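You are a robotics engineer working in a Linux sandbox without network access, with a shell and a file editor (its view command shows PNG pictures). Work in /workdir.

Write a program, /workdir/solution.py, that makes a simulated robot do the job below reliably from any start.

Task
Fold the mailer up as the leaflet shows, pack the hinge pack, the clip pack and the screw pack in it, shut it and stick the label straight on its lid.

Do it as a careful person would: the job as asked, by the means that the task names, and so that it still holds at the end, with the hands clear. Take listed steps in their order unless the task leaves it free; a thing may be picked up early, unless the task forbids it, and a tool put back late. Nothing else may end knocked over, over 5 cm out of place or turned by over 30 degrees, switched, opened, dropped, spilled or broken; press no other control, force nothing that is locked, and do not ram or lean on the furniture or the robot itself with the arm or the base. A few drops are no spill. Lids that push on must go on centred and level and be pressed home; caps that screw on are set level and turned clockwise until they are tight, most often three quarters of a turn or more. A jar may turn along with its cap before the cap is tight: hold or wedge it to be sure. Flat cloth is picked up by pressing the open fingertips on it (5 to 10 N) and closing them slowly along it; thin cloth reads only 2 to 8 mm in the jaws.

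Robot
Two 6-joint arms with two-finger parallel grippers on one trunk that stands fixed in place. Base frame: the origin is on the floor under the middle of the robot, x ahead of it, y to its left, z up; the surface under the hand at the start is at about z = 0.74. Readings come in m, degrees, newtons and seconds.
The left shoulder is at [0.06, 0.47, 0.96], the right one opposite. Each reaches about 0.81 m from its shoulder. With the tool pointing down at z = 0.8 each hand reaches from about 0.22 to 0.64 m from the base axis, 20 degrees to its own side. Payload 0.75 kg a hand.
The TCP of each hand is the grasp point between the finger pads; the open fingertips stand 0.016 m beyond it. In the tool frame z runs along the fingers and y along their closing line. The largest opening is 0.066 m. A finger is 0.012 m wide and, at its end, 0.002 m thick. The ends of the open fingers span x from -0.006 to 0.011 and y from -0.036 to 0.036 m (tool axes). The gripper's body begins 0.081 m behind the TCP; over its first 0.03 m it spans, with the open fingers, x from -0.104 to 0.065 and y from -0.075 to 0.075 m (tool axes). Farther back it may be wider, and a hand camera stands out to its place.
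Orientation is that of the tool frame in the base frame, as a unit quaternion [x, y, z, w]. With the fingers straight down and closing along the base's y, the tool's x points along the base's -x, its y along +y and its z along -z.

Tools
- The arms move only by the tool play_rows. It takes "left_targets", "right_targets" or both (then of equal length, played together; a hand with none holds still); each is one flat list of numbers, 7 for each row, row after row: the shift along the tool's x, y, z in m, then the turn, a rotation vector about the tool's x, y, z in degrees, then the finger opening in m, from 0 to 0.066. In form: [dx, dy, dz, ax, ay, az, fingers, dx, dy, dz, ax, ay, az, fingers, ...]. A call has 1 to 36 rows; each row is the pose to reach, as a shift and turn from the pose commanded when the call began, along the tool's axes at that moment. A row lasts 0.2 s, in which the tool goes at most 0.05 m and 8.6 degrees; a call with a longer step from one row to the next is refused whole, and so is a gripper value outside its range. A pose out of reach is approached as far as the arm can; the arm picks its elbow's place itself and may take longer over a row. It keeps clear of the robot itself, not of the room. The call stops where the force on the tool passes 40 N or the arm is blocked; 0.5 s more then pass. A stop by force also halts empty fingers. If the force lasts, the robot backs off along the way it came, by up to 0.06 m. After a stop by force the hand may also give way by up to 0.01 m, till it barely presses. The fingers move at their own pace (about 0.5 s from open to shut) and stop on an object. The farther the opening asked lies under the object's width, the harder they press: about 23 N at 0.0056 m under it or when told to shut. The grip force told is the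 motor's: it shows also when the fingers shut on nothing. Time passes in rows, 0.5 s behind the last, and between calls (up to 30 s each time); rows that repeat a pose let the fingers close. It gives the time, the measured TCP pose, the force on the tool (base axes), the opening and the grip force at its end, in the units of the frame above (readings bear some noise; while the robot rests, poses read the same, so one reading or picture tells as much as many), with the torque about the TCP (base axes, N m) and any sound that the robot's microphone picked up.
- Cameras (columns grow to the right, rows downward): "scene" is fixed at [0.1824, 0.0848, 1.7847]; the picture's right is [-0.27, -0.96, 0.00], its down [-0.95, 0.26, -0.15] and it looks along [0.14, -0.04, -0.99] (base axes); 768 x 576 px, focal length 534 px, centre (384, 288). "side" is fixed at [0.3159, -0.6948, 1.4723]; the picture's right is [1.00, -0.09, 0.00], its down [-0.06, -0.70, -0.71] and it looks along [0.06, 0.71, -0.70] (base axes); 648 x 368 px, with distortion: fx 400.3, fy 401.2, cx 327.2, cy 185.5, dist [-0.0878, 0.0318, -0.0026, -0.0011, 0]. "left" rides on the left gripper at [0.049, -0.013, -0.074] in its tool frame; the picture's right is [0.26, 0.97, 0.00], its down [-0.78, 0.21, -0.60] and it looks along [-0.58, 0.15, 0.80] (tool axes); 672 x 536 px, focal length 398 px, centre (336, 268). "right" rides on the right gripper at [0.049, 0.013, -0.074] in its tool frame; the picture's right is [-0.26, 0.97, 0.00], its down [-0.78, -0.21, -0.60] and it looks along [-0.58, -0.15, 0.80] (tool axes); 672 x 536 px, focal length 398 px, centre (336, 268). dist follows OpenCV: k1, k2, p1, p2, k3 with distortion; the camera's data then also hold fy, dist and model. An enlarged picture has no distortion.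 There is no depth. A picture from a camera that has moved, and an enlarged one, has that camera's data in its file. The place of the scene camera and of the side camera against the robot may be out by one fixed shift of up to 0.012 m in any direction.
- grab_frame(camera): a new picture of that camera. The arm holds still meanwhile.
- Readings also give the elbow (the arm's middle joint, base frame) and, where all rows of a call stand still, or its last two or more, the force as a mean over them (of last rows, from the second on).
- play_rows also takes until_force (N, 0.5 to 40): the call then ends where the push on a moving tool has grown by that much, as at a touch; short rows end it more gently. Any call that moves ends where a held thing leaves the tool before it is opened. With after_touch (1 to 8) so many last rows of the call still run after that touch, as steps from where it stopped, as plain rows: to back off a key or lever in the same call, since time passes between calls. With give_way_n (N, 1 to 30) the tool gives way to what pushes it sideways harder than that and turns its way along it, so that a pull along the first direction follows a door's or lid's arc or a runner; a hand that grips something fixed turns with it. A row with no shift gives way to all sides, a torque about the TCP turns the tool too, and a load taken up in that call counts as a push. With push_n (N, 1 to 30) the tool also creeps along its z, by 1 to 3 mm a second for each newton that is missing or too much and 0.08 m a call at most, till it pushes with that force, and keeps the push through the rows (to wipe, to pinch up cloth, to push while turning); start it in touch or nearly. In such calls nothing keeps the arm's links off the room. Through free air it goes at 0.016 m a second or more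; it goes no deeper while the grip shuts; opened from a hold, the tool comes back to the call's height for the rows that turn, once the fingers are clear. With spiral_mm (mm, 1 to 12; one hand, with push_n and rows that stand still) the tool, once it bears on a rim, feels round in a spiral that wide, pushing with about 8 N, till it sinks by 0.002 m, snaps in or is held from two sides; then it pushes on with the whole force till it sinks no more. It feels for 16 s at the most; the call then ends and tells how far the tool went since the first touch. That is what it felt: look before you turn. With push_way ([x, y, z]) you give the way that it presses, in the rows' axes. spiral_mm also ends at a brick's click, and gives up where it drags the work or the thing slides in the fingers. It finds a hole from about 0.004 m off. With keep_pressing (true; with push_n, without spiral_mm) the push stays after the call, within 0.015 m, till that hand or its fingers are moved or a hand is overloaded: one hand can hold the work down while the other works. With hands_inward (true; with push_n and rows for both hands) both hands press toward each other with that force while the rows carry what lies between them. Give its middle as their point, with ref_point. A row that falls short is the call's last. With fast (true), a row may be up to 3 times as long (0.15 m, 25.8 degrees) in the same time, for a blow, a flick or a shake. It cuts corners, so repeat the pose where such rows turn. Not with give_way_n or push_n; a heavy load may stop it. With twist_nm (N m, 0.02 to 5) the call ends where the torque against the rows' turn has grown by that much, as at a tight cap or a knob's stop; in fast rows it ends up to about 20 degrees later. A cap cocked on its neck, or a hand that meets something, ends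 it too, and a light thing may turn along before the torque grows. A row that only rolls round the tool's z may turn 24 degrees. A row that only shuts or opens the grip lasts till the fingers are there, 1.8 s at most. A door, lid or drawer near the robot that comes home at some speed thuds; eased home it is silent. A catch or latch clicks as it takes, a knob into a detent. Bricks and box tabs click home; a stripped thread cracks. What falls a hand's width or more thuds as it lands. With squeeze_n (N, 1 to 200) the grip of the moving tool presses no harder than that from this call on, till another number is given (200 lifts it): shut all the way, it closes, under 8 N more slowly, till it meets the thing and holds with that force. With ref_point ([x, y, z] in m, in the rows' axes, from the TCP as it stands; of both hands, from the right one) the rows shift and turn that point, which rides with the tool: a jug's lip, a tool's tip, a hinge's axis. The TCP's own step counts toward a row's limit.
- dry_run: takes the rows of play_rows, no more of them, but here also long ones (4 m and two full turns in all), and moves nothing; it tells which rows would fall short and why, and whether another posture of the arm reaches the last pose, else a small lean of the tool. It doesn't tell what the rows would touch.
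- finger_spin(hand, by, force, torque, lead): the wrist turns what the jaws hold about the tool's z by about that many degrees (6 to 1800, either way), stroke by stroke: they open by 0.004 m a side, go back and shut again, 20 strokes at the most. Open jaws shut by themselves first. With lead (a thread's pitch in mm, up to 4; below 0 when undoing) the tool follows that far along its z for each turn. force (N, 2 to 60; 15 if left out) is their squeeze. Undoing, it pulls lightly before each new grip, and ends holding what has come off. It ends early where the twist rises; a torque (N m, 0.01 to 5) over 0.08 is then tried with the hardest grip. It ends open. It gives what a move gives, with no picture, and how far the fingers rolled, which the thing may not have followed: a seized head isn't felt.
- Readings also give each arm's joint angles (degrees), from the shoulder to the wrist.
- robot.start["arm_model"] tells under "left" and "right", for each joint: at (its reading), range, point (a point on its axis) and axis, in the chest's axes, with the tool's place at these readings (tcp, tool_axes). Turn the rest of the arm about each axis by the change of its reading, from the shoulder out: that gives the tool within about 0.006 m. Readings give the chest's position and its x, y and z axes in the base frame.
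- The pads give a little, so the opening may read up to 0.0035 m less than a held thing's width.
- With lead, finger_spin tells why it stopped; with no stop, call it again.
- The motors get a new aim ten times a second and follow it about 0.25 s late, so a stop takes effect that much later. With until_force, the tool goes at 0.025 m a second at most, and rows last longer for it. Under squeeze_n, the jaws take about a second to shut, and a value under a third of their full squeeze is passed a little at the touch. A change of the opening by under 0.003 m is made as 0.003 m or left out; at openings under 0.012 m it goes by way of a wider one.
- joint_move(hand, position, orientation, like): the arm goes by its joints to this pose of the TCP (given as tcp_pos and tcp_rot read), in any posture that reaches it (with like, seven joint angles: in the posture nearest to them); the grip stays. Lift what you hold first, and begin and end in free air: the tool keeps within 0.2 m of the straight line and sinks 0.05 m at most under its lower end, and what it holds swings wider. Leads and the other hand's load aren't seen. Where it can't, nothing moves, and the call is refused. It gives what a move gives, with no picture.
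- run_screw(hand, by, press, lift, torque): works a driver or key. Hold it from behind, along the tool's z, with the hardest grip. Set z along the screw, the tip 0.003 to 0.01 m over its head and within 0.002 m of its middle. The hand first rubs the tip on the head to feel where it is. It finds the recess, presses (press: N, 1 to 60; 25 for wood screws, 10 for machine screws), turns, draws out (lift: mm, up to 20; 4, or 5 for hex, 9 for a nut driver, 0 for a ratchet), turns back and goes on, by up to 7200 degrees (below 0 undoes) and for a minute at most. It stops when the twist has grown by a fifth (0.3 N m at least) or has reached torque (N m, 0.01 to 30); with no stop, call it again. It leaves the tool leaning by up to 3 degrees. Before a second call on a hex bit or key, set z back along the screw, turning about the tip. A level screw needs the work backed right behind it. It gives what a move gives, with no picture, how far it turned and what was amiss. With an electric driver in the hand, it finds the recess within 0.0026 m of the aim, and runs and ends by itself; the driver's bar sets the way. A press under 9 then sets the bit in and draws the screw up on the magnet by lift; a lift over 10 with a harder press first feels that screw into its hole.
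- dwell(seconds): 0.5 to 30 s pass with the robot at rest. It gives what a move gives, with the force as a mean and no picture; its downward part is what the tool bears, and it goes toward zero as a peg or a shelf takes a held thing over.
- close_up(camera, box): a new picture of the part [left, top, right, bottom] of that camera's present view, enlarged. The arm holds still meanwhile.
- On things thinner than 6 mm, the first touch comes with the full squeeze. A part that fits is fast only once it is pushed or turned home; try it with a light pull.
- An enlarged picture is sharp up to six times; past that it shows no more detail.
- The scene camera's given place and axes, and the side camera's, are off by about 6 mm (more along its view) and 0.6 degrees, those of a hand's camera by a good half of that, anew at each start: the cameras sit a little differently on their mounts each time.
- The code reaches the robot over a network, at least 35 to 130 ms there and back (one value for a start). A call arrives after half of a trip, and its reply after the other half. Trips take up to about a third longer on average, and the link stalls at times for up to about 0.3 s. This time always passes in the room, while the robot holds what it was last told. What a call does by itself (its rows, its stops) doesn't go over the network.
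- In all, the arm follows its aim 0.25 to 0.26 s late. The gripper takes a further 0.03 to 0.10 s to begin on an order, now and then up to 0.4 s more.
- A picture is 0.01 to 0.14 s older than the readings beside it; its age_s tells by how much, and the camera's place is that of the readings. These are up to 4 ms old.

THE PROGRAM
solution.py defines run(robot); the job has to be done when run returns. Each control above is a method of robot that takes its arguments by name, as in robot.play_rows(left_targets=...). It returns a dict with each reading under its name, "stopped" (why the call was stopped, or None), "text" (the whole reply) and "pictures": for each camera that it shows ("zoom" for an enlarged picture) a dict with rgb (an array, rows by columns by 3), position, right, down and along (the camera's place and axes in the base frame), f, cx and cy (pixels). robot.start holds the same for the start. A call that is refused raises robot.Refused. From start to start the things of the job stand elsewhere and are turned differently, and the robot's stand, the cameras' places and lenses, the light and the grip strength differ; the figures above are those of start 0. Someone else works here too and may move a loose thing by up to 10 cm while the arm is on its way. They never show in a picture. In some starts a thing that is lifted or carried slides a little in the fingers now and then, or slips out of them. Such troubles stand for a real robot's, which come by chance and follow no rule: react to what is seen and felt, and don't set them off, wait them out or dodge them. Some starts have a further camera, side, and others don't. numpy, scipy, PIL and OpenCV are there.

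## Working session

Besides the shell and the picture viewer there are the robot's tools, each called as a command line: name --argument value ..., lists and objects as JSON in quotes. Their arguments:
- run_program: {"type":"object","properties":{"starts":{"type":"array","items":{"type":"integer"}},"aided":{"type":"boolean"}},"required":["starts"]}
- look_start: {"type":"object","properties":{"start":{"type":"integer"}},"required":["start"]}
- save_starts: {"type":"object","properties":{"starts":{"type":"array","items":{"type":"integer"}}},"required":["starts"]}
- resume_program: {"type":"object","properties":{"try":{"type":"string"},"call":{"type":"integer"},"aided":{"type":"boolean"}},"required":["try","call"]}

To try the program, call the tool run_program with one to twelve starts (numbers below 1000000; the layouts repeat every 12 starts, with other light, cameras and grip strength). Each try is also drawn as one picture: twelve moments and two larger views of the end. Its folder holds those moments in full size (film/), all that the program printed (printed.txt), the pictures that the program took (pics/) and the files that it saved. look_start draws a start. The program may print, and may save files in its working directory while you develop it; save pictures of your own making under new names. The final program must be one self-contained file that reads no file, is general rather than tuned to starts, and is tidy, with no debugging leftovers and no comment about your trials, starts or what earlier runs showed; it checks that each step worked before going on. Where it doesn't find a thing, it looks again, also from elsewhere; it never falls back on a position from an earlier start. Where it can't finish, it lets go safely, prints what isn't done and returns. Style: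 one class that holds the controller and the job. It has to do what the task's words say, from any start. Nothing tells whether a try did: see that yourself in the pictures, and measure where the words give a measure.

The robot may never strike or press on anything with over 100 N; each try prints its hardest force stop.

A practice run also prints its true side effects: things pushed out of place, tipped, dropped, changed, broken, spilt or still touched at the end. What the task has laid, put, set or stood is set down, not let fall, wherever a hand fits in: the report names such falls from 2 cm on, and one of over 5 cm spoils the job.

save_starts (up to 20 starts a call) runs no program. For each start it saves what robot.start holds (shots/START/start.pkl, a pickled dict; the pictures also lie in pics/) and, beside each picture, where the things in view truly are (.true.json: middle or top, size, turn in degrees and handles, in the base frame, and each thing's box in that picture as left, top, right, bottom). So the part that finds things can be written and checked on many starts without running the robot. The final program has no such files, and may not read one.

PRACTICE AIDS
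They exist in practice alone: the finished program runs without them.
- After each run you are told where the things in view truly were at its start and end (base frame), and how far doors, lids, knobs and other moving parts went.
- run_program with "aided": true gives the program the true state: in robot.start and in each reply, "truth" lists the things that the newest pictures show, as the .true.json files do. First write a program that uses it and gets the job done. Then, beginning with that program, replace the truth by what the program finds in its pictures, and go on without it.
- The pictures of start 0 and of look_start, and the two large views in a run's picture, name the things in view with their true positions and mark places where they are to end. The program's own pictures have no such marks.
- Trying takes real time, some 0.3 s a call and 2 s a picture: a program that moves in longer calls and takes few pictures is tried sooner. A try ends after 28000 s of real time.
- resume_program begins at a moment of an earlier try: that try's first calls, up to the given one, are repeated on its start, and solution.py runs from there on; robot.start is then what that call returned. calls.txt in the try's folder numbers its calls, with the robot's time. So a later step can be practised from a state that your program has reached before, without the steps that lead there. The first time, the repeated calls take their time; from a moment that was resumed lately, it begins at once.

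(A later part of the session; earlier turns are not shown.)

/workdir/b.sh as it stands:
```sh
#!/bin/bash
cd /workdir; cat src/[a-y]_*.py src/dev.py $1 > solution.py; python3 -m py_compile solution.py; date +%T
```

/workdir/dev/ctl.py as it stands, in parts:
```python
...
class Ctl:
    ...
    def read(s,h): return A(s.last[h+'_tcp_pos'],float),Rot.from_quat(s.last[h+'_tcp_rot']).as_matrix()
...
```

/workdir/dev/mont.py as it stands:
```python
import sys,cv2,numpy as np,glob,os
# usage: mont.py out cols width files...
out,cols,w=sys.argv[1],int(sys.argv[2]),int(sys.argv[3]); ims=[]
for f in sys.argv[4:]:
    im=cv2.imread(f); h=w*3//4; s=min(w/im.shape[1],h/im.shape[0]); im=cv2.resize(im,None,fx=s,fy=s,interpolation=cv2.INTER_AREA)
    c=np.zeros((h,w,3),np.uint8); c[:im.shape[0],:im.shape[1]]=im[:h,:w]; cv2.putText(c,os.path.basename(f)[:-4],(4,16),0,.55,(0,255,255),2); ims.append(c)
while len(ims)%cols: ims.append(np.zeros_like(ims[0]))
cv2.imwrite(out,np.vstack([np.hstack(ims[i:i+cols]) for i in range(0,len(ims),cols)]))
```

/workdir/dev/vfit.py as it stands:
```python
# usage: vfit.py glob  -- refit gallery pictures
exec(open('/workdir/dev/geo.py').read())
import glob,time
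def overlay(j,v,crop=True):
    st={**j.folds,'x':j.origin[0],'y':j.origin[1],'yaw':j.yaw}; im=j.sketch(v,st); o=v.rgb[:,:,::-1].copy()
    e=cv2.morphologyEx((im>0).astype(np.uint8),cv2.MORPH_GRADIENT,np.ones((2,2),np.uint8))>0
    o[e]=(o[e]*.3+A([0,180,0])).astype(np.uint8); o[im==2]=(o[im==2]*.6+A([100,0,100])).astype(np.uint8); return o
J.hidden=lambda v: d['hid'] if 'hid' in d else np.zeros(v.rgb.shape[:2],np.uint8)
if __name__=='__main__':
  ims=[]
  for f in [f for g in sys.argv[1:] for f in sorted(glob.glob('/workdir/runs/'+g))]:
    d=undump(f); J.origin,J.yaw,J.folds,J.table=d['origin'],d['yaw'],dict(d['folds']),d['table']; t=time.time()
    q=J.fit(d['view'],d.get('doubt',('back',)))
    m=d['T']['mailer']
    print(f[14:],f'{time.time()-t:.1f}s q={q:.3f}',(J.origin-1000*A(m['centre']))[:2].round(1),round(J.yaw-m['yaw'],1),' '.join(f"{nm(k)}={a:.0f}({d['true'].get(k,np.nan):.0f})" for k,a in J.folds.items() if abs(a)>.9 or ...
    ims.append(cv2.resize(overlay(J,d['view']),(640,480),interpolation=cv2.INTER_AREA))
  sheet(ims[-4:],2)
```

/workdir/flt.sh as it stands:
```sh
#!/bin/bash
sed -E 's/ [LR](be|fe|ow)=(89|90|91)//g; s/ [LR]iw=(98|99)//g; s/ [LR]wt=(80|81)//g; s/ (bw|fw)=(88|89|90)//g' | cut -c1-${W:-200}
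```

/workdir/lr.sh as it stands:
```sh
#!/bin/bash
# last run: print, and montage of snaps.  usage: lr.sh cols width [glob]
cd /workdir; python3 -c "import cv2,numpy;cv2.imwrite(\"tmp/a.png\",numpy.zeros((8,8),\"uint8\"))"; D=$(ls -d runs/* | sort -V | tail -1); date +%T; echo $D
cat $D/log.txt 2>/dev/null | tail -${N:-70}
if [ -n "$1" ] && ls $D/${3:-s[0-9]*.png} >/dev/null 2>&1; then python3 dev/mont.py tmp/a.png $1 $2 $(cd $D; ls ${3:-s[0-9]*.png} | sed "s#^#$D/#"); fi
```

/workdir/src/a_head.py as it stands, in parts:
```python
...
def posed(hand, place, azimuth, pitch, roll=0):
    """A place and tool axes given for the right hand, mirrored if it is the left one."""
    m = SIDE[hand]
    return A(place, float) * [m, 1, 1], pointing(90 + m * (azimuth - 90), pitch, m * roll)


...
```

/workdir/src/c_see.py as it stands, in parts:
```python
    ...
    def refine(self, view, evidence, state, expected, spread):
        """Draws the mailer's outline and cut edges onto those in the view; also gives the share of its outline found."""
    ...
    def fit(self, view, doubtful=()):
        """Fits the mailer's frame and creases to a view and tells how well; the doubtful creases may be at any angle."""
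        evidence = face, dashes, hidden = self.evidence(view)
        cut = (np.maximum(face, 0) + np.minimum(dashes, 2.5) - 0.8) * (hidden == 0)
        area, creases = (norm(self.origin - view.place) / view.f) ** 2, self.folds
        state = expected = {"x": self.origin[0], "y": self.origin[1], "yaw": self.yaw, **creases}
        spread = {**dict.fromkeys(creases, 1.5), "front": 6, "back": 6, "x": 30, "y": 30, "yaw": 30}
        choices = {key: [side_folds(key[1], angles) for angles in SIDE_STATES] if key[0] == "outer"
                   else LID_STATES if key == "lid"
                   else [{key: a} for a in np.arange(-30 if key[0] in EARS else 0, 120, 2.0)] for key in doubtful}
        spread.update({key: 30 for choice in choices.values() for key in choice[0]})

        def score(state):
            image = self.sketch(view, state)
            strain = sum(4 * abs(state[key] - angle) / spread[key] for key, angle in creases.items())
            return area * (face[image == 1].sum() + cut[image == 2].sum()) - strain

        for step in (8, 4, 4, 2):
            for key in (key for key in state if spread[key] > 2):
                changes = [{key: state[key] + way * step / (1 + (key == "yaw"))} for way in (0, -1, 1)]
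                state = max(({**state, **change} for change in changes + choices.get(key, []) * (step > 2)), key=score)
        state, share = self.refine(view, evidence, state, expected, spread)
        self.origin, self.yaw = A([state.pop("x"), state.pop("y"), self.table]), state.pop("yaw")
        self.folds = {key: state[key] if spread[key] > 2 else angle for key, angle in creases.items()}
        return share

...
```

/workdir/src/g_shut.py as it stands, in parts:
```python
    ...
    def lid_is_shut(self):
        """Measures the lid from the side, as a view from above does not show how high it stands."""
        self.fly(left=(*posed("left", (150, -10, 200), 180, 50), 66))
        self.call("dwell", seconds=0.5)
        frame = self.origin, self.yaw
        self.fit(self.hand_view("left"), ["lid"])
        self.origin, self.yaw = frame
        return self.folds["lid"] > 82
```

```bash
cd /workdir && cat src/f_pack.py src/h_label.py src/i_job.py
```

```text
    # ------------------------------------------------------------------ the packs
    def find_pack(self, view, name):
        """Where a view shows a pack: its foot in the base frame, its yaw and its size as it lies; or None."""
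        channel, least, (length, width, height), _ = PACKS[name]
        own = view.soft[..., channel]
        mask = (own - np.delete(view.soft, channel, 2).max(2)) / (own + 20) > least
        mask = cv2.morphologyEx(mask.astype(np.uint8), cv2.MORPH_CLOSE, np.ones((7, 7), np.uint8))
        ways, found = A([turn("z", angle)[:2, 0] for angle in range(0, 360, 10)]).T, []
        for blob in cv2.findContours(mask, cv2.RETR_EXTERNAL, cv2.CHAIN_APPROX_SIMPLE)[0]:
            pixels = cv2.convexHull(blob)[:, 0] + 0.5
            outline = view.point(pixels, self.table + height)
            middle, area = outline.mean(0), cv2.contourArea(outline[:, :2].astype(np.float32))
            if not (0.25 < area / (length * width) < 3 and 170 < middle[0] < 760 and abs(middle[1]) < 640):
                continue
            scale = norm(middle - view.place) / view.f
            for size, yaw in product(A([(length, width, height), (length, height, width)]), (0, 60, 120)):
                def misfit(x):
                    corners = (CUBE * size) @ turn("z", x[2]).T + [x[0], x[1], self.table]
                    return scale * ((view.pixel(corners) @ ways).max(0) - (pixels @ ways).max(0) - 0.5)
                fit = least_squares(misfit, [*middle[:2], yaw], loss="cauchy", f_scale=1.5, max_nfev=30)
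                found.append((fit.cost + 25 * (size[2] > height), A([*fit.x[:2], self.table]), fit.x[2], size))
        self.cost = min(found, key=lambda f: f[0])[0] if found else None
        return min(found, key=lambda f: f[0])[1:] if found else None

    def locate(self, name):
        """Notes where a pack lies, by the scene camera or else by the left hand's from several places."""
        for vantage in (None, (400, 60), (330, 300), (480, 300), (330, 480), (480, 480), (400, -100)):
            if vantage:
                self.fly(left=(self.local([*vantage, self.table + 200]), pointing(-35 - self.yaw, 72, 180), 66))
            seen = self.find_pack(self.scene_view(), name)
            seen = seen and self.find_pack(self.scene_view(seen[0], 300), name)
            seen = seen or self.find_pack(self.hand_view("left"), name)
            if seen:
                self.packs[name] = seen
                print('locate', name, seen, self.cost)
                return
        raise Trouble(f"the {name} is not to be seen")

    def pack_top(self, name):
        """Points on a pack's top, in the base frame."""
        foot, yaw, size = self.packs[name]
        return foot + (PACK_TOP * size) @ turn("z", yaw).T

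    def in_mailer(self, name):
        return (abs(self.local(self.packs[name][0])[:2]) < [90, 54]).all()

    def stowed(self, name):
        """Whether a pack lies at its place in the mailer and leaves room for wings and tuck flap."""
        top = self.local(self.pack_top(name))[:, :2]
        return (abs(top - [0, 10]) < [82, 46]).all() and norm(top.mean(0) - PACKS[name][3]) < 16

    def slide_pack(self, h, name):
        """Slides a pack by a fingertip on its top: in the mailer to its place, else to a free spot near by."""
        foot, _, size = self.packs[name]
        start, points = self.local(foot) + size * UP, self.obstacles(h, name)
        if self.in_mailer(name):
            tracks = [np.linspace(start, [*PACKS[name][3], start[2]], 3) + 3 * UP]
        else:
            tracks = [np.linspace(start, self.local([x, y, self.table + size[2]]), 5)
                      for x in range(320, 561, 20) for y in range(290, 471, 20)]
        track = min(tracks, key=lambda track: norm(track[-1] - start) + 4 * sum(
            max(0, 65 - norm(points - place).min()) for place in track[1:]))
        tools = [pointing(azimuth - self.yaw, pitch, 180) for pitch in (78, 62) for azimuth in (-35, 0, -70, 35, -105)]
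        tool = max(tools, key=lambda tool: min(min(20, clearance(points, place, tool)) - 30 * (not self.easy(h, place, tool))
                                               for place in track))
        print('slide', name, self.world(track[0]), self.world(track[-1]))
        self.drag({h: (track, tool)}, 6)

    def make_room(self):
        """Slides packs aside that lie where the mailer's left end is to be folded."""
        for name in PACKS:
            for _ in range(3):
                self.locate(name)
                if not (abs(self.pack_top(name)[:, :2] - [430, 0]) < [140, 234]).all(1).any():
                    break
                self.slide_pack("left", name)
                self.park("left")

    def grasp_for(self, h, name):
        """Fingertip place and tool axes with which a hand can take a pack by its long sides, or None."""
        foot, yaw, size = self.packs[name]
        place, points = self.local(foot) + (size[2] - 11 + 3 * self.in_mailer(name)) * UP, self.obstacles(h, name)

        def ease(tool):
            joints = [self.solve(h, place + way, tool) for way in (0, 62 * UP + 12 * tool[:, 0])]
            if any(q is None for q in joints):
                return -1
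            return min(12, clearance(points, place, tool, size[1] + 20), *(min(q[2] - 20, q[4] - 10, 175 - abs(q[5])) for q in joints))

        tool = max((pointing(yaw - self.yaw + flip, pitch, 180) for pitch in (72, 81, 62) for flip in (0, 180)), key=ease)
        return (place, tool) if ease(tool) > 3 else None

    def holding(self, h, name):
        if abs(self.opening(h) + 1.5 - self.packs[name][2][1]) > 5:
            raise Trouble(f"the {name} is not in the fingers")

    def close_in(self, h, name):
        """Brings a hand over a pack and checks its place from there; gives the grasp, or None if there is none."""
        for _ in range(4):
            grasp, (foot, yaw, _) = self.grasp_for(h, name), self.packs[name]
            if grasp is None:
                return None
            self.fly(**{h: (grasp[0] + 62 * UP + 12 * grasp[1][:, 0], grasp[1], 66)})
            self.call("dwell", seconds=0.5)
            seen = self.find_pack(self.hand_view(h), name)
            if seen is None:
                raise Trouble(f"the {name} is not where it was")
            self.packs[name] = seen
            print('seen', name, seen, self.cost, seen[0] - foot)
            if norm(seen[0] - foot) < 14 and abs(wrap(seen[1] - yaw, 180)) < 20:
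                return self.grasp_for(h, name)
        raise Trouble(f"the {name} keeps moving")

    def take_pack(self, h, name, place, tool):
        """Grips a pack gently and lifts it a little."""
        self.fly(**{h: (place + 26 * UP, tool, self.packs[name][2][1] + 20)})
        self.settle(h, within=1.5)
        self.go(h, (place,), step=10)
        if self.lag(h)[2] > 4:
            raise Trouble(f"a finger came down on the {name}")
        self.go(h, (None, None, 0), (None,), (None,), squeeze_n=12)
        self.holding(h, name)
        self.go(h, (place + 30 * UP,), step=12)
        self.holding(h, name)

    def put_pack(self, h, name):
        """Carries a pack low to the mailer and sets it down in its place, the hand leaning off the side wall."""
        (x, y), size, start = PACKS[name][3], self.packs[name][2], self.aim(h)[0]
        place, tool = A([x, y, size[2] - 8 + abs(x) / 12]), turn("y", -x / 4) @ pointing(90, 72, 180)
        above = place + 66 * UP + [0, -14, 0]
        if abs(start[0]) > 190:
            beside = A([200 * SIDE[h], -33, start[2]])
            joints = np.linspace(self.goal[h], self.solve(h, beside, tool), 9)
            self.go(h, *[(at, self.pose_at(h, q)[1]) for at, q in zip(np.linspace(start, beside, 9), joints)][1:])
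            self.holding(h, name)
            self.go(h, (beside * [0.85, 1, 0] + above * UP,), step=20)
        else:
            self.go(h, (start * [1, 1, 0] + above * UP,), step=20)
        self.holding(h, name)
        self.go(h, (above, tool), step=25)
        self.holding(h, name)
        self.go(h, (place + 24 * UP,), step=15)
        self.settle(h, within=1.2)
        self.go(h, (place,), (None, None, None, -3 * UP), step=6)
        self.holding(h, name)
        self.go(h, (None, None, size[1] + 6, 0 * UP), (None,))
        self.go(h, (place - 25 * tool[:, 2],), (above + 15 * UP,), step=12)

    def set_down(self, h):
        """Lowers what a hand may hold till it bears on something."""
        while self.grip[h] == 0 and self.opening(h) > 10 and self.aim(h)[0][2] > 9 and self.lag(h)[2] < 5:
            self.go(h, (self.aim(h)[0] - 6 * UP,))

    def stow(self, h, name):
        """Puts a pack into the mailer, or slides it if the fingers have no room round it."""
        grasp = self.close_in(h, name)
        if grasp is None:
            self.slide_pack(h, name)
            return
        try:
            self.take_pack(h, name, *grasp)
            self.put_pack(h, name)
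        except Trouble:
            self.set_down(h)
            raise
    # ------------------------------------------------------------------ the label
    def seek_label(self, view):
        """Where a scene view best shows a white label on a dark feeder, as a label pose."""
        colours, grid = self.plan_view(view, self.table + FEEDER_HEIGHT, 2.5)
        white = np.log(cv2.morphologyEx(colours.min(2), cv2.MORPH_CLOSE, np.ones((5, 5), np.uint8)) + 15)
        white = cv2.copyMakeBorder(white, *[45] * 4, cv2.BORDER_REPLICATE)
        near = np.uint8((abs(grid - [470, -380]) < [190, 200]).all(-1))     # within the right hand's reach
        offsets, best = np.moveaxis(np.mgrid[-45:46, -45:46], 0, -1) * 2.5, (-np.inf,)
        for yaw in range(0, 360, 5):
            x, y = np.moveaxis(offsets @ turn("z", yaw)[:2, :2], -1, 0)
            label = (abs(x) < 28) & (abs(y) < 41)
            parts = (x > 33) & (x < 55) & (abs(y - 25) < 38), (x < -33) & (x > -55) & (abs(y - 25) < 38), (abs(x) < 50) & (abs(y - 68) < 22)
            light, *dark = (cv2.matchTemplate(white, np.float32(part / part.sum()), cv2.TM_CCORR) for part in (label, *parts))
            _, score, _, (j, i) = cv2.minMaxLoc(light - np.max(dark, 0), near)
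            best = max(best, (score, *grid[i, j], yaw))
        self.cost = best[0]
        return A([*best[1:3], self.table + FEEDER_HEIGHT, wrap(best[3]), 0, 0])

    @staticmethod
    def label_axes(pose):
        return turn("z", pose[3]) @ turn("x", -pose[4]) @ turn("y", pose[5])

    def fit_label(self, view, guess, spread, start=-50):
        """Fits the label's pose (base place, yaw, dip, roll) to its outline from `start` along it on; None if it isn't there."""
        scale = view.f / norm(guess[:3] - view.place)
        white = np.log(cv2.morphologyEx(view.soft[..., 2], cv2.MORPH_CLOSE, np.ones((2 * int(1.5 * scale) + 3,) * 2, np.uint8)) + 15)
        rim, out = LABEL_RIM[LABEL_RIM[:, 1] > start], LABEL_OUT[LABEL_RIM[:, 1] > start]

        def misfit(pose):
            error = ((view.pixel(pose[:3] + rim @ self.label_axes(pose).T) - at) * normal).sum(1)[fall > 0.1]
            return np.r_[np.arcsinh(error / (reach / 6)), (pose - guess) / spread]

        pose = guess
        for reach in np.maximum(3, scale * A([14, 10, 5, 2, 1])):
            axes = self.label_axes(pose)
            at, normal, fall = view.edges(white, pose[:3] + rim @ axes.T, np.cross(UP, out) @ axes.T, out @ axes.T, reach)
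            pose = least_squares(misfit, pose, max_nfev=20).x
        self.cost = (abs(misfit(pose)[:-6]) < 1.7).sum() / len(rim)
        return pose if (abs(misfit(pose)[:-6]) < 1.7).sum() > 0.55 * len(rim) else None

    def take_label(self, h):
        """Grips the label by the end that stands out over its feeder and peels it off."""
        def grasp(pose, y, z, opening=None):
            axes = turn("z", pose[3] - self.yaw)
            return self.local(pose[:3]) + axes @ [0, y, z], axes @ pointing(90, 28, 90), opening

        pose = self.seek_label(self.scene_view())
        pose = self.fit_label(self.scene_view(pose[:3], 260), pose, A([8, 8, 0.5, 8, 0.5, 0.5]))
        if pose is None:
            raise Trouble("the label is not on its feeder")
        print('label', pose, self.cost)
        self.rebend(h, -1)
        self.fly(**{h: grasp(pose, -55, 38, 66)})
        self.settle(h, within=2)
        pose = self.fit_label(self.hand_view(h), pose, A([8, 8, 8, 3, 3, 3]))
        if pose is None:
            raise Trouble("the hand's camera does not show the label")
        print('label', pose, self.cost)
        self.go(h, grasp(pose, -56, 13, 30), step=12)
        self.settle(h, within=1.5)
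        self.go(h, grasp(pose, -29, 2), step=7)
        self.settle(h, within=1.2)
        self.go(h, (None, None, 0), (None,), (None,), squeeze_n=15)
        self.go(h, *[grasp(pose, y, z) for y, z in ((-26, 12), (-20, 30), (-13, 60), (-13, 95))], step=6)

    def aim_label(self, h):
        """Holds the label over its place on the lid, steering by the scene camera."""
        place, yaw, bias = LABEL_PLACE + [0, -16, 50], 0, np.zeros(3)
        self.fly(**{h: (place + 30 * UP, pointing(90, 28, 90))})
        for _ in range(5):
            self.go(h, (place, pointing(90 + yaw, 28, 90)), step=12)
            self.settle(h)
            self.fit(self.scene_view(self.world([0, 0, 30]), 420))
            tip, tool = self.pose(h)
            guess = np.r_[self.world(tip + 23 * tool[:, 2] - 2.5 * UP) + bias, self.yaw + yaw, 35, 0]
            pose = self.fit_label(self.scene_view(guess[:3], 240), guess, A([8, 8, 1, 5, 1, 1]), -12)
            if pose is None:
                raise Trouble("the label is not in the fingers")
            far = self.local(pose[:3] + 42.5 * self.label_axes(pose)[:, 1])
            miss, askew = (LABEL_PLACE + [0, 41, 0] - far) * [1, 1, 0], wrap(self.yaw - pose[3])
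            print('aim', pose, self.cost, miss, askew); self.ang()
            if norm(miss) < 2 and abs(askew) < 0.8:
                return
            bias += pose[:3] - guess[:3]
            place, yaw = (far + miss + turn("z", askew) @ (tip - far)) * [1, 1, 0] + place * UP, yaw + askew
        if norm(miss) > 4 or abs(askew) > 2:
            raise Trouble("the label cannot be held over its place")

    def lay_label(self, h):
        """Lays the label down from its far edge on; the other hand holds it there while the finger is drawn out."""
        over = self.aim(h)[0] * [1, 1, 0] + LABEL_PLACE * UP
        self.go(h, *[(over + [0, y, z],) for y, z in ((0, 37), (-4, 30), (-8.5, 21), (-11, 12), (-12, 6))], step=3)
        self.press(8, **{OTHER[h]: (LABEL_PLACE + [0, 18, 3], pointing(90 + 90 * SIDE[OTHER[h]], 62))})
        self.go(h, (None, None, 7), (None,), (over + [0, -22, 8],), step=3)
        self.go(h, (over + [0, -50, 13],), step=5)
        self.go(h, (over + [0, -60, 70],), step=15)
        self.release(OTHER[h], up=70)

    def dab_label(self, h):
        """Presses the label down all over; rubbing would shift the mailer."""
        tool = pointing(90, 84)
        self.fly(**{h: (LABEL_PLACE + [0, 34, 30], tool, 0)})
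        for opening, places in ((0, (34, 11, -11, -34)), (44, (-35, -12, 12, 35))):
            for y in places:
                above = LABEL_PLACE + [0, y, 12]
                self.go(h, (above, tool, opening), (None,), step=12)
                self.settle(h, within=2.5)
                self.go(h, (above - 12 * UP,), (None, None, None, -11 * UP), *[(None,)] * 5, (None, None, None, 0 * UP), (above,), step=6)
        self.go(h, (above + 50 * UP,))

    def labelled(self):
        """Whether the label lies straight on the lid, clear of its edges."""
        guess = np.r_[self.world(LABEL_PLACE), self.yaw, 0, 0]
        pose = self.fit_label(self.scene_view(guess[:3], 240), guess, A([8, 8, 0.5, 5, 1, 1]))
        print('labelled', None if pose is None else (self.local(pose[:3]), wrap(pose[3] - self.yaw)), self.cost)
        return pose is not None and abs(wrap(pose[3] - self.yaw)) < 4 and abs(self.local(pose[:3])[1] - LABEL_PLACE[1]) < 9


    def stick_label(self):
        self.take_label("right")
        self.aim_label("right")
        self.lay_label("right")
        self.park("right")
        self.dab_label("left")

    # ------------------------------------------------------------------ the job
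    def achieve(self, what, where, step, done, *doubtful, holder=None, tries=3):
        """Does a step, with the mailer at that place and held down, till a look at it shows that it has worked."""
        self.todo = what
        for attempt in range(tries):
            print('=====', what, attempt, self.n, self.now['t']); self.check(f'{what}{attempt}'.replace(' ', '_'))
            try:
                self.bring(where)
                if holder:
                    self.hold_end(holder)
                step(attempt)
                if holder:
                    self.release(holder, up=max(40, 85 - self.aim(holder)[0][2]))
            except Trouble as trouble:
                print(f"Trouble with {what}: {trouble}")
                self.let_go()
            self.look(*doubtful)
            if done():
                return
        raise Trouble(f"{tries} tries did not do it")

    def fold_end(self, h, where):
        """Folds the ears of one end in and rolls its side wall over them."""
        side = SIDE[h]
        self.achieve(f"the {h} ears", where, lambda attempt: self.fold_ears(h, attempt), lambda: self.ears_in(h),
                     *[(name, side) for name in EARS], "front", "back", holder=OTHER[h])
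        self.achieve(f"the {h} side wall", where, lambda attempt: self.raise_side(h, attempt),
                     lambda: self.folds["outer", side] > 50, ("outer", side), holder=OTHER[h])
        self.achieve(f"the {h} inner wall", where, lambda attempt: self.close_side(h, attempt),
                     lambda: side in self.locked, ("outer", side), holder=OTHER[h])
        self.folds.update(side_folds(side, SIDE_STATES[-1]))

    def fold_tray(self):
        self.achieve("raising the lid", HOME, self.lift_back, lambda: self.folds["back"] > 25, "back")
        self.achieve("the front wall", LEFT_WORK, self.raise_front, lambda: self.folds["front"] > 84, "front")
        self.achieve("the back wall", LEFT_WORK, self.crease_back, lambda: self.folds["back"] > 83, "back")
        self.fold_end("left", LEFT_WORK)
        self.fold_end("right", RIGHT_WORK)

    def pack(self, name):
        def done():
            self.locate(name)
            return self.stowed(name)

        self.locate(name)
        self.achieve(f"the {name}", RIGHT_WORK, lambda _: self.stow("left", name), done, tries=6)

    def shut(self):
        self.achieve("the tuck flap", RIGHT_WORK, lambda attempt: self.crease_tuck("left", 116 + 5 * attempt),
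                     lambda: self.folds["tuck"] > 52, "tuck", holder="right")
        for h in HANDS:
            self.achieve(f"the {h} wing", RIGHT_WORK, lambda attempt: self.crease_wing(h, 170 + 2 * attempt),
                         lambda: self.folds["wing", SIDE[h]] > 78, ("wing", SIDE[h]))
        self.achieve("shutting the lid", RIGHT_WORK, lambda attempt: self.shut_lid("left", attempt),
                     self.lid_is_shut, "lid", holder="right")

    def work(self):
        self.todo = "finding the blank"
        self.get_ready()
        self.view_room()
        self.make_room()
        self.fold_tray()
        for name in PACKS:
            self.pack(name)
        self.shut()
        self.achieve("the label", RIGHT_WORK, lambda _: self.stick_label(), self.labelled)
```

```bash
cd /workdir && cat src/dev.py dev/e36.py tmp/t_lid.py dev/off.py; du -sh runs; df -h . | tail -1
```

```text
import pickle, os, time, traceback
np.set_printoptions(precision=2, suppress=True, linewidth=200)
def print(*a):
    with open('log.txt', 'a') as f: f.write(' '.join(map(str, a)) + '\n')
def _enc(o):
    if isinstance(o,View): return {'__view__':{k:v for k,v in vars(o).items() if k!='soft'}}
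    if isinstance(o,dict): return {k:_enc(v) for k,v in o.items()}
    if isinstance(o,(list,tuple)): return type(o)(_enc(v) for v in o)
    return o
def _dec(o):
    if isinstance(o,dict):
        if '__view__' in o:
            v=View.__new__(View); v.hand=None; v.__dict__.update(o['__view__']); v.soft=cv2.GaussianBlur(v.rgb.astype(np.float32),(0,0),0.7); return v
        return {k:_dec(v) for k,v in o.items()}
    if isinstance(o,(list,tuple)): return type(o)(_dec(v) for v in o)
    return o
def dump(o,p): pickle.dump(_enc(o),open(p,'wb'))
def undump(p): return _dec(pickle.load(open(p,'rb')))
AB={'left':'L','right':'R','front':'f','back':'b','outer':'o','inner':'i','wall':'w','top':'t','ear':'e'}
class Dev(Job):
    def __init__(s, robot, load=None):
        s.T={}; s.n=0; s.k=0; s.t0=time.time()
        if load:
            s.folds={}; s.room=ROOM; s.clicks=0; s.locked=set(); s.packs={}; s.bent={h:1 for h in HANDS}; s.__dict__.update(undump(load)); s.folds={**dict.fromkeys(list(PANELS)[1:],0.),**s.folds}; s.robot=robot; s.k=0; s.trace=0; s.t0=time.time()
        else:
            super().__init__(robot); s.cams=dict(robot.start['pictures'])
            for t in robot.start.get('truth') or []: s.T[t['name']]=dict(t,t=0)
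    def call(s,name,**a):
        r=super().call(name,**a); s.n+=1
        for t in r.get('truth') or []: s.T[t['name']]=dict(t,t=s.now['t'])
        if r.get('stopped'): print('STOP',s.n,r['stopped'])
        for l in r.get('text','').split('\n'):
            if name not in ('grab_frame','close_up') and l.strip() and not l.startswith(('t:','left_','right_','left joints','right joints','chest','truth','stops so far','stopped in')): print('TEXT',s.n,s.now['t'],l[:200])
        return r
    def play(s,plans,*a,**k):
        for h,p in plans.items():
            Q=A([r[0] for r in p])
            if abs(Q[:,4]).min()<18 and not k.get('fast'): print('near singular',s.n,h,Q[abs(Q[:,4]).argmin()].round())
        try: super().play(plans,*a,**k)
        finally:
            if getattr(s,'trace',0) and not k.get('fast'):
                print(f"   {s.n} t={s.now['t']:.1f} "+' | '.join(f"{h[0]} p={s.pose(h)[0].round(1)} e={s.lag(h).round(1)} F={s.push[h].round(1)} op={s.opening(h):.0f}" for h in HANDS if h in plans or norm(s.push[h])>0))
    def check(s,name):
        d={k:v for k,v in s.__dict__.items() if k!='robot'}; dump(d,f'ck_{name}.pkl'); print(f'== checkpoint {name} call {s.n} t={s.now["t"]}')
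    def show(s,tag,*hs):
        for h in hs:
            p,R=s.pose(h); a,Ra=s.aim(h)
            print(f"{tag} t={s.now['t']} {h[0]} p={np.round(p,1)} err={np.round(p-a,1)} rot={np.round(rotvec(R@Ra.T),1)} op={s.opening(h):.1f}")
    def snap(s,name,cams=('scene',),at=(0,30,30),size=420):
        s.k+=1
        for c in cams:
            if c in HANDS: p=s.call('grab_frame',camera=c)['pictures'][c]
            else:
                C=View(s.cams[c]); P=s.world(at); u,v=C.pixel(P); hh,ww=C.rgb.shape[:2]
                w=min(size*C.f/norm(P-C.place)/2,ww/2,hh/2*4/3); h=w*.75; u=np.clip(u,w,ww-w); v=np.clip(v,h,hh-h)
                p=s.call('close_up',camera=c,box=[int(u-w),int(v-h),int(u+w),int(v+h)])['pictures']['zoom']
            cv2.imwrite(f's{s.k:02d}_{name}_{c}.png'.replace(' ','_'),p['rgb'][:,:,::-1])
        s.state(name)
    def state(s,tag=''):
        o=[]
        for n,t in sorted(s.T.items()):
            if 'now' in t and t['t']>=s.now['t']-.01 and abs(t['now'])>.5: o.append(''.join(AB.get(w,w) for w in n.split()[1:])+f"={t['now']:.0f}")
        m=s.T.get('mailer')
        if m: print('  ##',tag,'box',np.round(s.local(A(m['centre'])*1000)),round(wrap(m['yaw']-s.yaw)),'tilt',m['tilt'],'' if m['t']>=s.now['t']-.01 else '(old)',' '.join(o))
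def run(robot):
    try: main(robot)
    except Exception: print("\n".join(l[:160] for l in traceback.format_exc().split("\n") if "^^" not in l))
def lower(place,tool,g):
    y=tool[:,1]*np.sign(tool[2,1]); return A(place,float)+y*(g/2+2)
def _ang(s,tag=''):
    if not s.T: return
    s.call('grab_frame',camera='scene'); s.state(tag)
Dev.ang=_ang
def _angle(s,name):
    s.call('grab_frame',camera='scene'); t=s.T.get('mailer '+name)
    return round(t['now'],1) if t and t['t']>=s.now['t']-.01 else None
Dev.angle=_angle
NAMES={'front':'front wall','back':'back wall','lid':'lid','tuck':'tuck flap'}
for m_,n_ in ((-1,'left'),(1,'right')):
    for k_,t_ in (('front ear','front ear'),('back ear','back ear'),('wing','lid wing'),('outer','outer wall'),('top','wall top'),('inner','inner wall')): NAMES[k_,m_]=n_+' '+t_
def _true(s): return {k:s.T['mailer '+n]['now'] for k,n in NAMES.items() if 'mailer '+n in s.T and s.T['mailer '+n]['t']>=s.now['t']-.01}
Dev.true=_true
def _keep(s,name,view,doubt=()):
    s.k+=1; cv2.imwrite(f's{s.k:02d}_{name}.png',view.rgb[:,:,::-1])
    dump(dict(hid=s.hidden(view),doubt=doubt,view=view,T=s.T,true=s.true(),origin=s.origin,yaw=s.yaw,folds=dict(s.folds),table=s.table),f'g{s.k:02d}_{name}.pkl')
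Dev.keep=_keep
def load(robot,name='cal',run='024'):
    import glob
    F=[(abs(undump(f)['now']['t']-robot.start['t']),f) for f in glob.glob(f'/workdir/runs/{run}_start*/ck_{name}.pkl')]
    print('load',min(F)); return Dev(robot,load=min(F)[1])
def _fit(j,v,doubt=()):
    before=j.origin,j.yaw,dict(j.folds); j.lastview=None
    q=Job.fit(j,v,doubt); j.lastq=q
    if j.T:
        after=j.origin,j.yaw,j.folds; j.origin,j.yaw,j.folds=before
        j.call("grab_frame",camera="scene"); j.keep('_'.join(map(nm,doubt))[:30] or 'look',v,doubt); j.origin,j.yaw,j.folds=after; j.state('look')
    else:
        j.k+=1; cv2.imwrite(f's{j.k:02d}_look.png',v.rgb[:,:,::-1])
        dump(dict(hid=j.hidden(v),doubt=doubt,view=v,T={},true={},origin=before[0],yaw=before[1],folds=before[2],table=j.table),f'g{j.k:02d}_look.pkl')
    T=j.true()
    print('     fit',round(q,3),j.origin[:2].round(1),round(j.yaw,1),' '.join(f"{nm(k)}={a:.0f}"+(f"({T[k]:.0f})" if k in T else '') for k,a in j.folds.items() if k in doubt or k in ('front','back') or (k[0] in ('top','inner') and ('outer',k[1]) in doubt)))
    return q
Dev.fit=_fit
def nm(k): return k if isinstance(k,str) else k[0].replace(' ear','E')+'LR'[k[1]>0]
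def main(robot):
    j=load(robot,'wingR','070'); j.locked={-1,1}; j.view_room()
    for n in PACKS: j.locate(n)
    print(j.lid_is_shut()); j.folds.update(lid=0.,tuck=66.)
    j.trace=1; j.hold_end('right'); j.trace=0; j.snap('held',cams=('side',),at=(93,-24,58),size=110)
    j.shut_lid('left',0); j.show('hold','right');  j.release('right',up=40); j.look('lid')
    print(j.lid_is_shut())
    j.achieve("the label", RIGHT_WORK, lambda _: j.stick_label(), j.labelled, tries=1)
    j.snap('end',cams=('scene','side'),size=300); j.check('end')
exec(open('/workdir/dev/vfit.py').read().split("if __name__")[0])
ims=[]
for f in ['084_start4/g05_lid.pkl','084_start4/g01_lid.pkl']:
    d=undump('/workdir/runs/'+f); J.origin,J.yaw,J.folds,J.table=d['origin'],d['yaw'],dict(d['folds']),d['table']
    v=d['view']; face,dashes,hidden=J.evidence(v); cut=(np.maximum(face,0)+np.minimum(dashes,2.5)-.8); area=(norm(J.origin-v.place)/v.f)**2
    q=J.fit(v,('lid',)); print(f,round(q,2),round(J.folds['lid']),round(J.folds['tuck']),d['true'].get('lid'),d['true'].get('tuck'))
    st={"x": J.origin[0], "y": J.origin[1], "yaw": J.yaw, **J.folds}
    print('   ',[(l,t,round(area*(lambda im:face[im==1].sum()+cut[im==2].sum())(J.sketch(v,{**st,'lid':l,'tuck':t})))) for l,t in ((90,88),(82,88),(74,88),(66,88),(60,60),(52,60),(47,66),(30,66),(10,66),(0,66))])
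    ims+=[overlay(J,v),cv2.cvtColor(((face+.5)*255).astype(np.uint8),cv2.COLOR_GRAY2BGR)]
sheet(ims,2)
# offline helper: exec the sources
import glob,sys,os,builtins
src=''.join(open(f).read() for f in sorted(glob.glob('/workdir/src/[a-y]_*.py')))+open('/workdir/src/dev.py').read()
exec(compile(src,'solution','exec'),globals())
print=builtins.print
class NoRobot:
    def __init__(s,n): s.start=pickle.load(open(f'/workdir/shots/{n%12}/start.pkl','rb'))
2.4G	runs
/dev/vda        252G  3.9G   78G   5% /
```

```bash
cd /workdir && cat dev/vfit.py && python3 tmp/t_lid.py
```

```text
# usage: vfit.py glob  -- refit gallery pictures
exec(open('/workdir/dev/geo.py').read())
import glob,time
def overlay(j,v,crop=True):
    st={**j.folds,'x':j.origin[0],'y':j.origin[1],'yaw':j.yaw}; im=j.sketch(v,st); o=v.rgb[:,:,::-1].copy()
    e=cv2.morphologyEx((im>0).astype(np.uint8),cv2.MORPH_GRADIENT,np.ones((2,2),np.uint8))>0
    o[e]=(o[e]*.3+A([0,180,0])).astype(np.uint8); o[im==2]=(o[im==2]*.6+A([100,0,100])).astype(np.uint8); return o
J.hidden=lambda v: d['hid'] if 'hid' in d else np.zeros(v.rgb.shape[:2],np.uint8)
if __name__=='__main__':
  ims=[]
  for f in [f for g in sys.argv[1:] for f in sorted(glob.glob('/workdir/runs/'+g))]:
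    d=undump(f); J.origin,J.yaw,J.folds,J.table=d['origin'],d['yaw'],dict(d['folds']),d['table']; t=time.time()
    q=J.fit(d['view'],d.get('doubt',('back',)))
    m=d['T']['mailer']
    print(f[14:],f'{time.time()-t:.1f}s q={q:.3f}',(J.origin-1000*A(m['centre']))[:2].round(1),round(J.yaw-m['yaw'],1),' '.join(f"{nm(k)}={a:.0f}({d['true'].get(k,np.nan):.0f})" for k,a in J.folds.items() if abs(a)>.9 or abs(d['true'].get(k,0))>1.5))
    ims.append(cv2.resize(overlay(J,d['view']),(640,480),interpolation=cv2.INTER_AREA))
  sheet(ims[-4:],2)
084_start4/g05_lid.pkl 0.46 63 90 91.4 88.1
    [(90, 88, 11805), (82, 88, 11497), (74, 88, 10610), (66, 88, 9913), (60, 60, 8229), (52, 60, 8221), (47, 66, 8436), (30, 66, 8799), (10, 66, 7428), (0, 66, 5734)]
084_start4/g01_lid.pkl 0.85 -3 67 -1.4 65.7
    [(90, 88, 3170), (82, 88, 2899), (74, 88, 1968), (66, 88, 1302), (60, 60, -352), (52, 60, -265), (47, 66, 47), (30, 66, 1072), (10, 66, 5722), (0, 66, 7915)]
```

View /workdir/tmp/a.png

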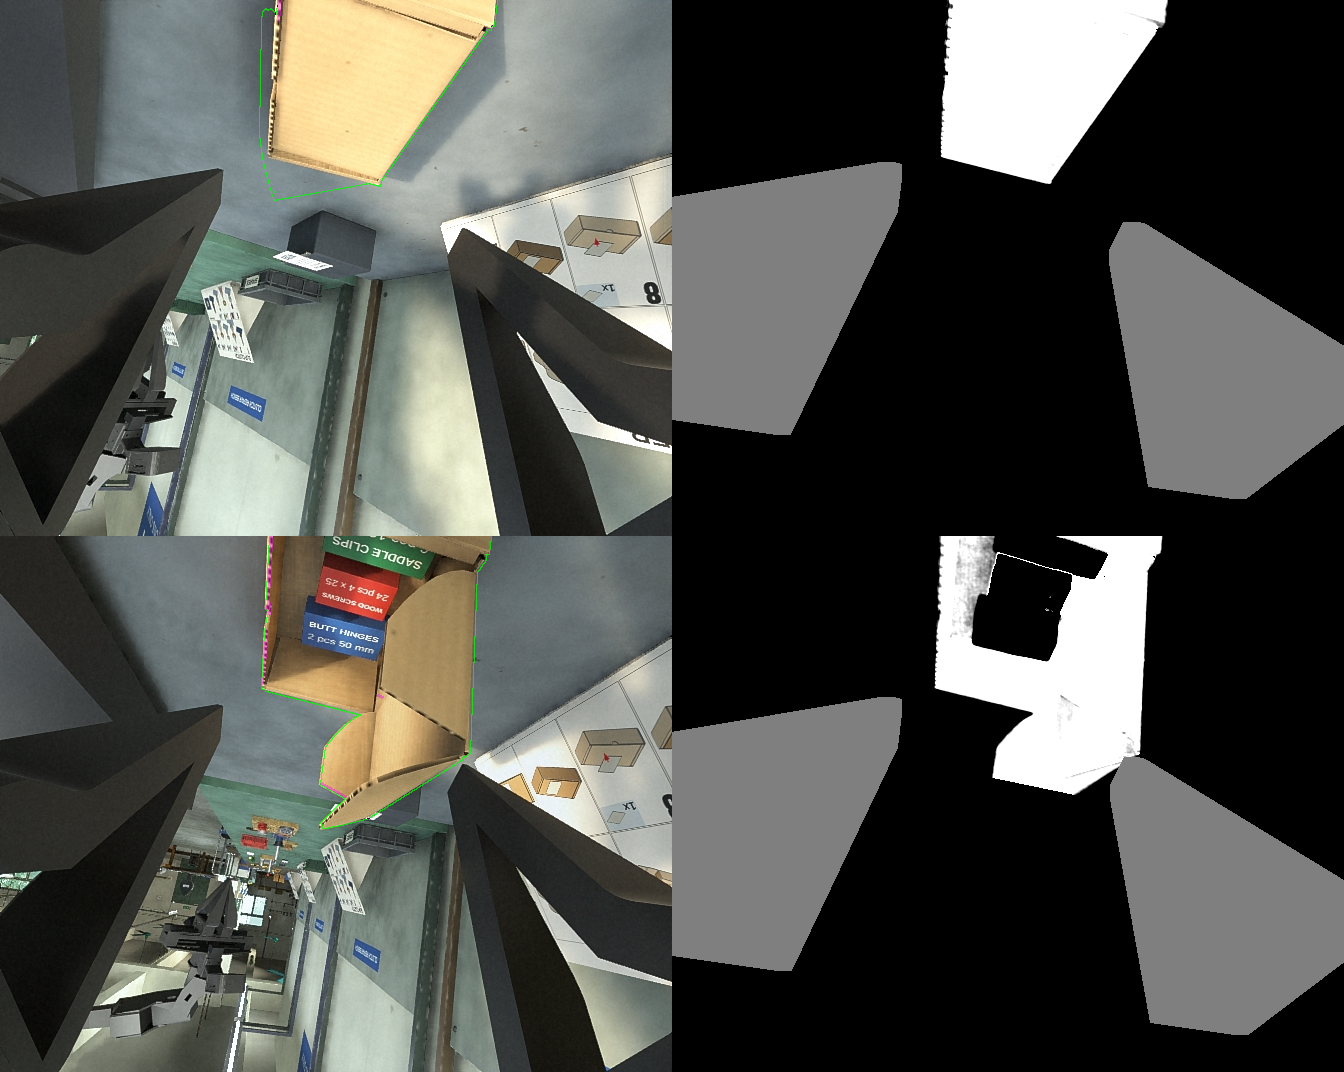

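```bash
cd /workdir && python3 - <<'E'
import re
p='src/c_see.py'; s=open(p).read()
s=s.replace("""        state, share = self.refine(view, evidence, state, expected, spread)
""","""        expected = {key: state[key] if spread[key] > 6 else value for key, value in expected.items()}
        state, share = self.refine(view, evidence, state, expected, spread)
""")
open(p,'w').write(s)
p='src/g_shut.py'; s=open(p).read()
s=s.replace('posed("left", (150, -10, 200), 180, 50)','posed("left", (190, -10, 180), 180, 60)')
open(p,'w').write(s)
E
python3 tmp/t_lid.py; ./b.sh dev/e36.py
```

```text
084_start4/g05_lid.pkl 0.74 80 86 91.4 88.1
    [(90, 88, 11720), (82, 88, 11618), (74, 88, 10615), (66, 88, 9950), (60, 60, 8187), (52, 60, 8147), (47, 66, 8397), (30, 66, 8677), (10, 66, 7301), (0, 66, 5608)]
084_start4/g01_lid.pkl 0.77 -3 64 -1.4 65.7
    [(90, 88, 3153), (82, 88, 2781), (74, 88, 1938), (66, 88, 1253), (60, 60, -390), (52, 60, -256), (47, 66, 49), (30, 66, 1082), (10, 66, 5738), (0, 66, 7939)]
11:37:51
```

resume_program --try "070_start4" --call 604 --aided true

```text
start 4: the program ran to its end; ended at 1055 s after 104 calls; force stops 0; side effects: none; picture: runs/088_start4/film.png
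truly, at the start (base frame, m): mailer middle [0.445, 0.052, 0.741], turned 132.0 degrees; hinge pack middle [0.326, 0.297, 0.748], turned 48.0 degrees; mailer inside top [0.442, 0.049, 0.743], turned 132.0 degrees; clip pack middle [0.466, 0.257, 0.748], turned -32.0 degrees; screw pack middle [0.52, 0.369, 0.748], turned -151.0 degrees; label middle [0.499, -0.4, 0.815], turned -89.0 degrees; mailer right inner wall middle [0.32, 0.191, 0.741], turned to 0.0 degrees (shut 90.0, open 0.0); mailer right wall top middle [0.34, 0.169, 0.741], turned to 0.0 degrees (shut 90.0, open 0.0); mailer lid middle [0.324, -0.056, 0.741], turned to -0.0 degrees (shut 90.0, open 0.0); mailer right outer wall middle [0.361, 0.146, 0.741], turned to -0.0 degrees (shut 90.0, open 0.0); mailer back wall middle [0.384, -0.002, 0.741], turned to -0.0 degrees (shut 90.0, open 0.0); mailer right front ear middle [0.425, 0.194, 0.741], turned to -0.0 degrees (shut 90.0, open 0.0); mailer left lid wing middle [0.395, -0.136, 0.741], turned to 0.0 degrees (shut 90.0, open 0.0); mailer tuck flap middle [0.268, -0.107, 0.741], turned to -0.0 degrees (shut 90.0, open 0.0); mailer left back ear middle [0.464, -0.09, 0.741], turned to 0.0 degrees (shut 90.0, open 0.0); mailer right lid wing middle [0.252, 0.023, 0.741], turned to 0.0 degrees (shut 90.0, open 0.0)
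truly, at the end (base frame, m): mailer middle [0.383, 0.049, 0.741], turned -90.0 degrees; mailer inside top [0.387, 0.049, 0.743], turned -90.0 degrees; clip pack middle [0.391, 0.101, 0.751], turned -180.0 degrees; screw pack middle [0.386, 0.053, 0.751], turned 180.0 degrees; label middle [0.385, 0.027, 0.796], turned -91.0 degrees; label feeder middle [0.539, -0.399, 0.777], turned -89.0 degrees; mailer left wall top middle [0.383, 0.144, 0.797], turned to 80.8 degrees (shut 90.0, open 0.0); mailer left outer wall middle [0.383, 0.148, 0.769], turned to 89.6 degrees (shut 90.0, open 0.0); mailer left inner wall middle [0.383, 0.141, 0.771], turned to 98.4 degrees (shut 90.0, open 0.0); mailer left lid wing middle [0.384, 0.137, 0.774], turned to 88.9 degrees (shut 90.0, open 0.0); mailer left back ear middle [0.413, 0.144, 0.767], turned to 89.5 degrees (shut 90.0, open 0.0); mailer right wall top middle [0.383, -0.046, 0.797], turned to 82.1 degrees (shut 90.0, open 0.0); mailer lid middle [0.384, 0.049, 0.794], turned to 91.5 degrees (shut 90.0, open 0.0); mailer right outer wall middle [0.383, -0.049, 0.769], turned to 89.5 degrees (shut 90.0, open 0.0); mailer front wall middle [0.329, 0.049, 0.769], turned to 89.4 degrees (shut 90.0, open 0.0); mailer tuck flap middle [0.332, 0.049, 0.768], turned to 88.0 degrees (shut 90.0, open 0.0)
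truly, parts that move: mailer right inner wall turns from 90 (shut) to 0 (open) degrees: 0 at the start, 0 to 97.2 on the way, 97.1 at the end; mailer right wall top turns from 90 (shut) to 0 (open) degrees: 0 at the start, 0 to 82.1 on the way, 82.1 at the end; mailer lid turns from 90 (shut) to 0 (open) degrees: -0 at the start, -1.4 to 91.5 on the way, 91.5 at the end; mailer right outer wall turns from 90 (shut) to 0 (open) degrees: -0 at the start, -0 to 90.5 on the way, 89.5 at the end; mailer back wall turns from 90 (shut) to 0 (open) degrees: -0 at the start, -0 to 91.4 on the way, 91 at the end; mailer right front ear turns from 90 (shut) to 0 (open) degrees: -0 at the start, -0 to 90.1 on the way, 89.5 at the end; mailer left lid wing turns from 90 (shut) to 0 (open) degrees: 0 at the start, 0 to 88.9 on the way, 88.9 at the end; mailer tuck flap turns from 90 (shut) to 0 (open) degrees: -0 at the start, -0 to 116.5 on the way, 88 at the end
```

```bash
cd /workdir && N=90 ./lr.sh 3 520 | ./flt.sh
```

```text
11:42:46
runs/088_start4
load (0.10000000000002274, '/workdir/runs/070_start4/ck_wingR.pkl')
locate hinge pack (array([380.23,  -5.72, 739.87]), np.float64(-7.980630062688383), array([70, 42, 17])) 80.38126600282908
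locate clip pack (array([394.5 ,  89.44, 739.87]), np.float64(-1.7036884607285019), array([70, 36, 17])) 39.73117213896675
locate screw pack (array([385.32,  42.78, 739.87]), np.float64(-0.9475970110347741), array([55, 36, 17])) 10.937579235760781
  ## look box [-6.  3.  1.] 1 tilt 0  Llidwing=86 lid=-1 Rlidwing=89 tuckflap=66
     fit 0.896 [379.3  39.5] -92.0 front=90(90) back=89(89) lid=-2(-1)
False
   617 t=931.1 r p=[ 93.1 -16.7  68.2] e=[ 0.1 -2.7 -0.8] F=[0. 0. 0.] op=36
   618 t=931.9 r p=[ 92.9 -12.3  69.2] e=[-0.1  1.7  0.2] F=[0. 0. 0.] op=36
   619 t=932.6 r p=[ 93.2 -11.7  69.5] e=[0.2 2.3 0.5] F=[0. 0. 0.] op=36
   620 t=933.4 r p=[ 93.8 -15.   68.7] e=[ 0.8 -1.  -0.3] F=[0. 0. 0.] op=36
   621 t=934.2 r p=[ 91.5 -14.8  69.6] e=[-1.5 -0.8  0.6] F=[0. 0. 0.] op=36
   622 t=935.9 r p=[ 90.9 -16.4  63.1] e=[-2.1 -2.4  2.1] F=[ -1.3   0.  -16. ] op=36
  ## held box [-5.  2.  1.] 1 tilt 0  Llidwing=86 lid=-1 Riw=97 Rlidwing=89 Rwt=82 tuckflap=66
  ## rest box [-6. -0.  1.] 2 tilt 0  bw=91 Llidwing=88 lid=47 Riw=97 Rlidwing=89 Rwt=82 tuckflap=66
  ## pinched box [-6. -0.  1.] 2 tilt 0  Llidwing=88 lid=52 Riw=97 Rlidwing=89 Rwt=82 tuckflap=116
  ## 54 box [-6. -0.  1.] 2 tilt 0  Llidwing=88 lid=60 Riw=97 Rlidwing=89 Rwt=82 tuckflap=116
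  ## 61 box [-6. -0.  1.] 2 tilt 0  Llidwing=88 lid=67 Riw=97 Rlidwing=89 Rwt=82 tuckflap=116
  ## 66 box [-6. -0.  1.] 2 tilt 0  Llidwing=88 lid=70 Riw=97 Rlidwing=89 Rwt=82 tuckflap=115
  ## 70 box [-6. -0.  1.] 2 tilt 0  Llidwing=88 lid=71 Riw=97 Rlidwing=89 Rwt=82 tuckflap=110
  ## shut box [-6. -0.  1.] 2 tilt 0  bw=91 Llidwing=89 lid=91 Riw=97 Rlidwing=89 Rwt=82 tuckflap=88
hold t=983.0 r p=[ 90.2 -16.5  63. ] err=[-2.8 -2.5  2. ] rot=[ 2.7 -1.6  2.6] op=35.7
  ## look box [-5.  2.  1.] 1 tilt 0  Llidwing=89 lid=91 Rwt=82
     fit 0.993 [379.1  44.1] -90.7 front=92(89) back=91 lid=70(91)
  ## look box [-5.  2.  1.] 1 tilt 0  bw=91 Llidwing=89 lid=91 Rwt=82 tuckflap=88
     fit 0.958 [378.5  43.7] -90.8 front=89(89) back=91(91) lid=84(91)
True
===== the label 0 658 991.4
== checkpoint the_label0 call 658 t=991.4
label [ 491.11 -403.77  815.04  -89.38   -0.02   -0.32] 0.9891304347826086
label [ 490.26 -405.25  815.14  -89.3    -0.56   -0.  ] 1.0
  ## look box [-5.  2.  1.] 1 tilt 0  bw=91 Llidwing=89 lid=91 Riw=97 Rlidwing=89 Rwt=82 tuckflap=88
     fit 0.968 [379.   43.8] -90.8 front=92(89) back=91(91)
aim [389.41  27.   833.88 -90.52  35.84   0.18] 1.0 [ 3.58 -2.13 -0.  ] -0.3144636594066412
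  ##  box [-5.  2.  1.] 1 tilt 0  bw=91 Llidwing=89 lid=91 Riw=97 Rlidwing=89 Rwt=82 tuckflap=88
  ## look box [-5.  2.  1.] 1 tilt 0  bw=91 Llidwing=89 lid=91 Riw=97 Rlidwing=89 Rwt=82 tuckflap=88
     fit 0.964 [378.8  43.8] -90.9 front=93(89) back=91(91)
aim [386.57  23.33 833.59 -90.77  35.54   0.75] 1.0 [-0.28  0.32 -0.  ] -0.10937444297076127
  ##  box [-5.  2.  1.] 1 tilt 0  bw=91 Llidwing=89 lid=91 Riw=97 Rlidwing=89 Rwt=82 tuckflap=88
TEXT 696 1036.2 right hand out of reach, approached as far as the arm can: row 6 (row 6: the arm would meet the robot's body; short by 0.004 m and 0.0 degrees)
Trouble with the label: a hand fell short of its way
TEXT 697 1037.5 right hand out of reach, approached as far as the arm can: row 4 (row 4: the arm would meet the robot's body; short by 0.017 m and 0.0 degrees)
  ## look box [-5.  2.  1.] 1 tilt 0  Llidwing=89 lid=92 Rwt=82 tuckflap=88
     fit 0.989 [381.1  44.4] -90.7 front=92(89) back=91
labelled (array([21.69,  1.95, 56.98]), np.float64(-0.4923205002528448)) 1.0
  ## end box [-5.  2.  1.] 1 tilt 0  Llidwing=89 lid=92 Rwt=82 tuckflap=88
== checkpoint end call 708 t=1054.1
```

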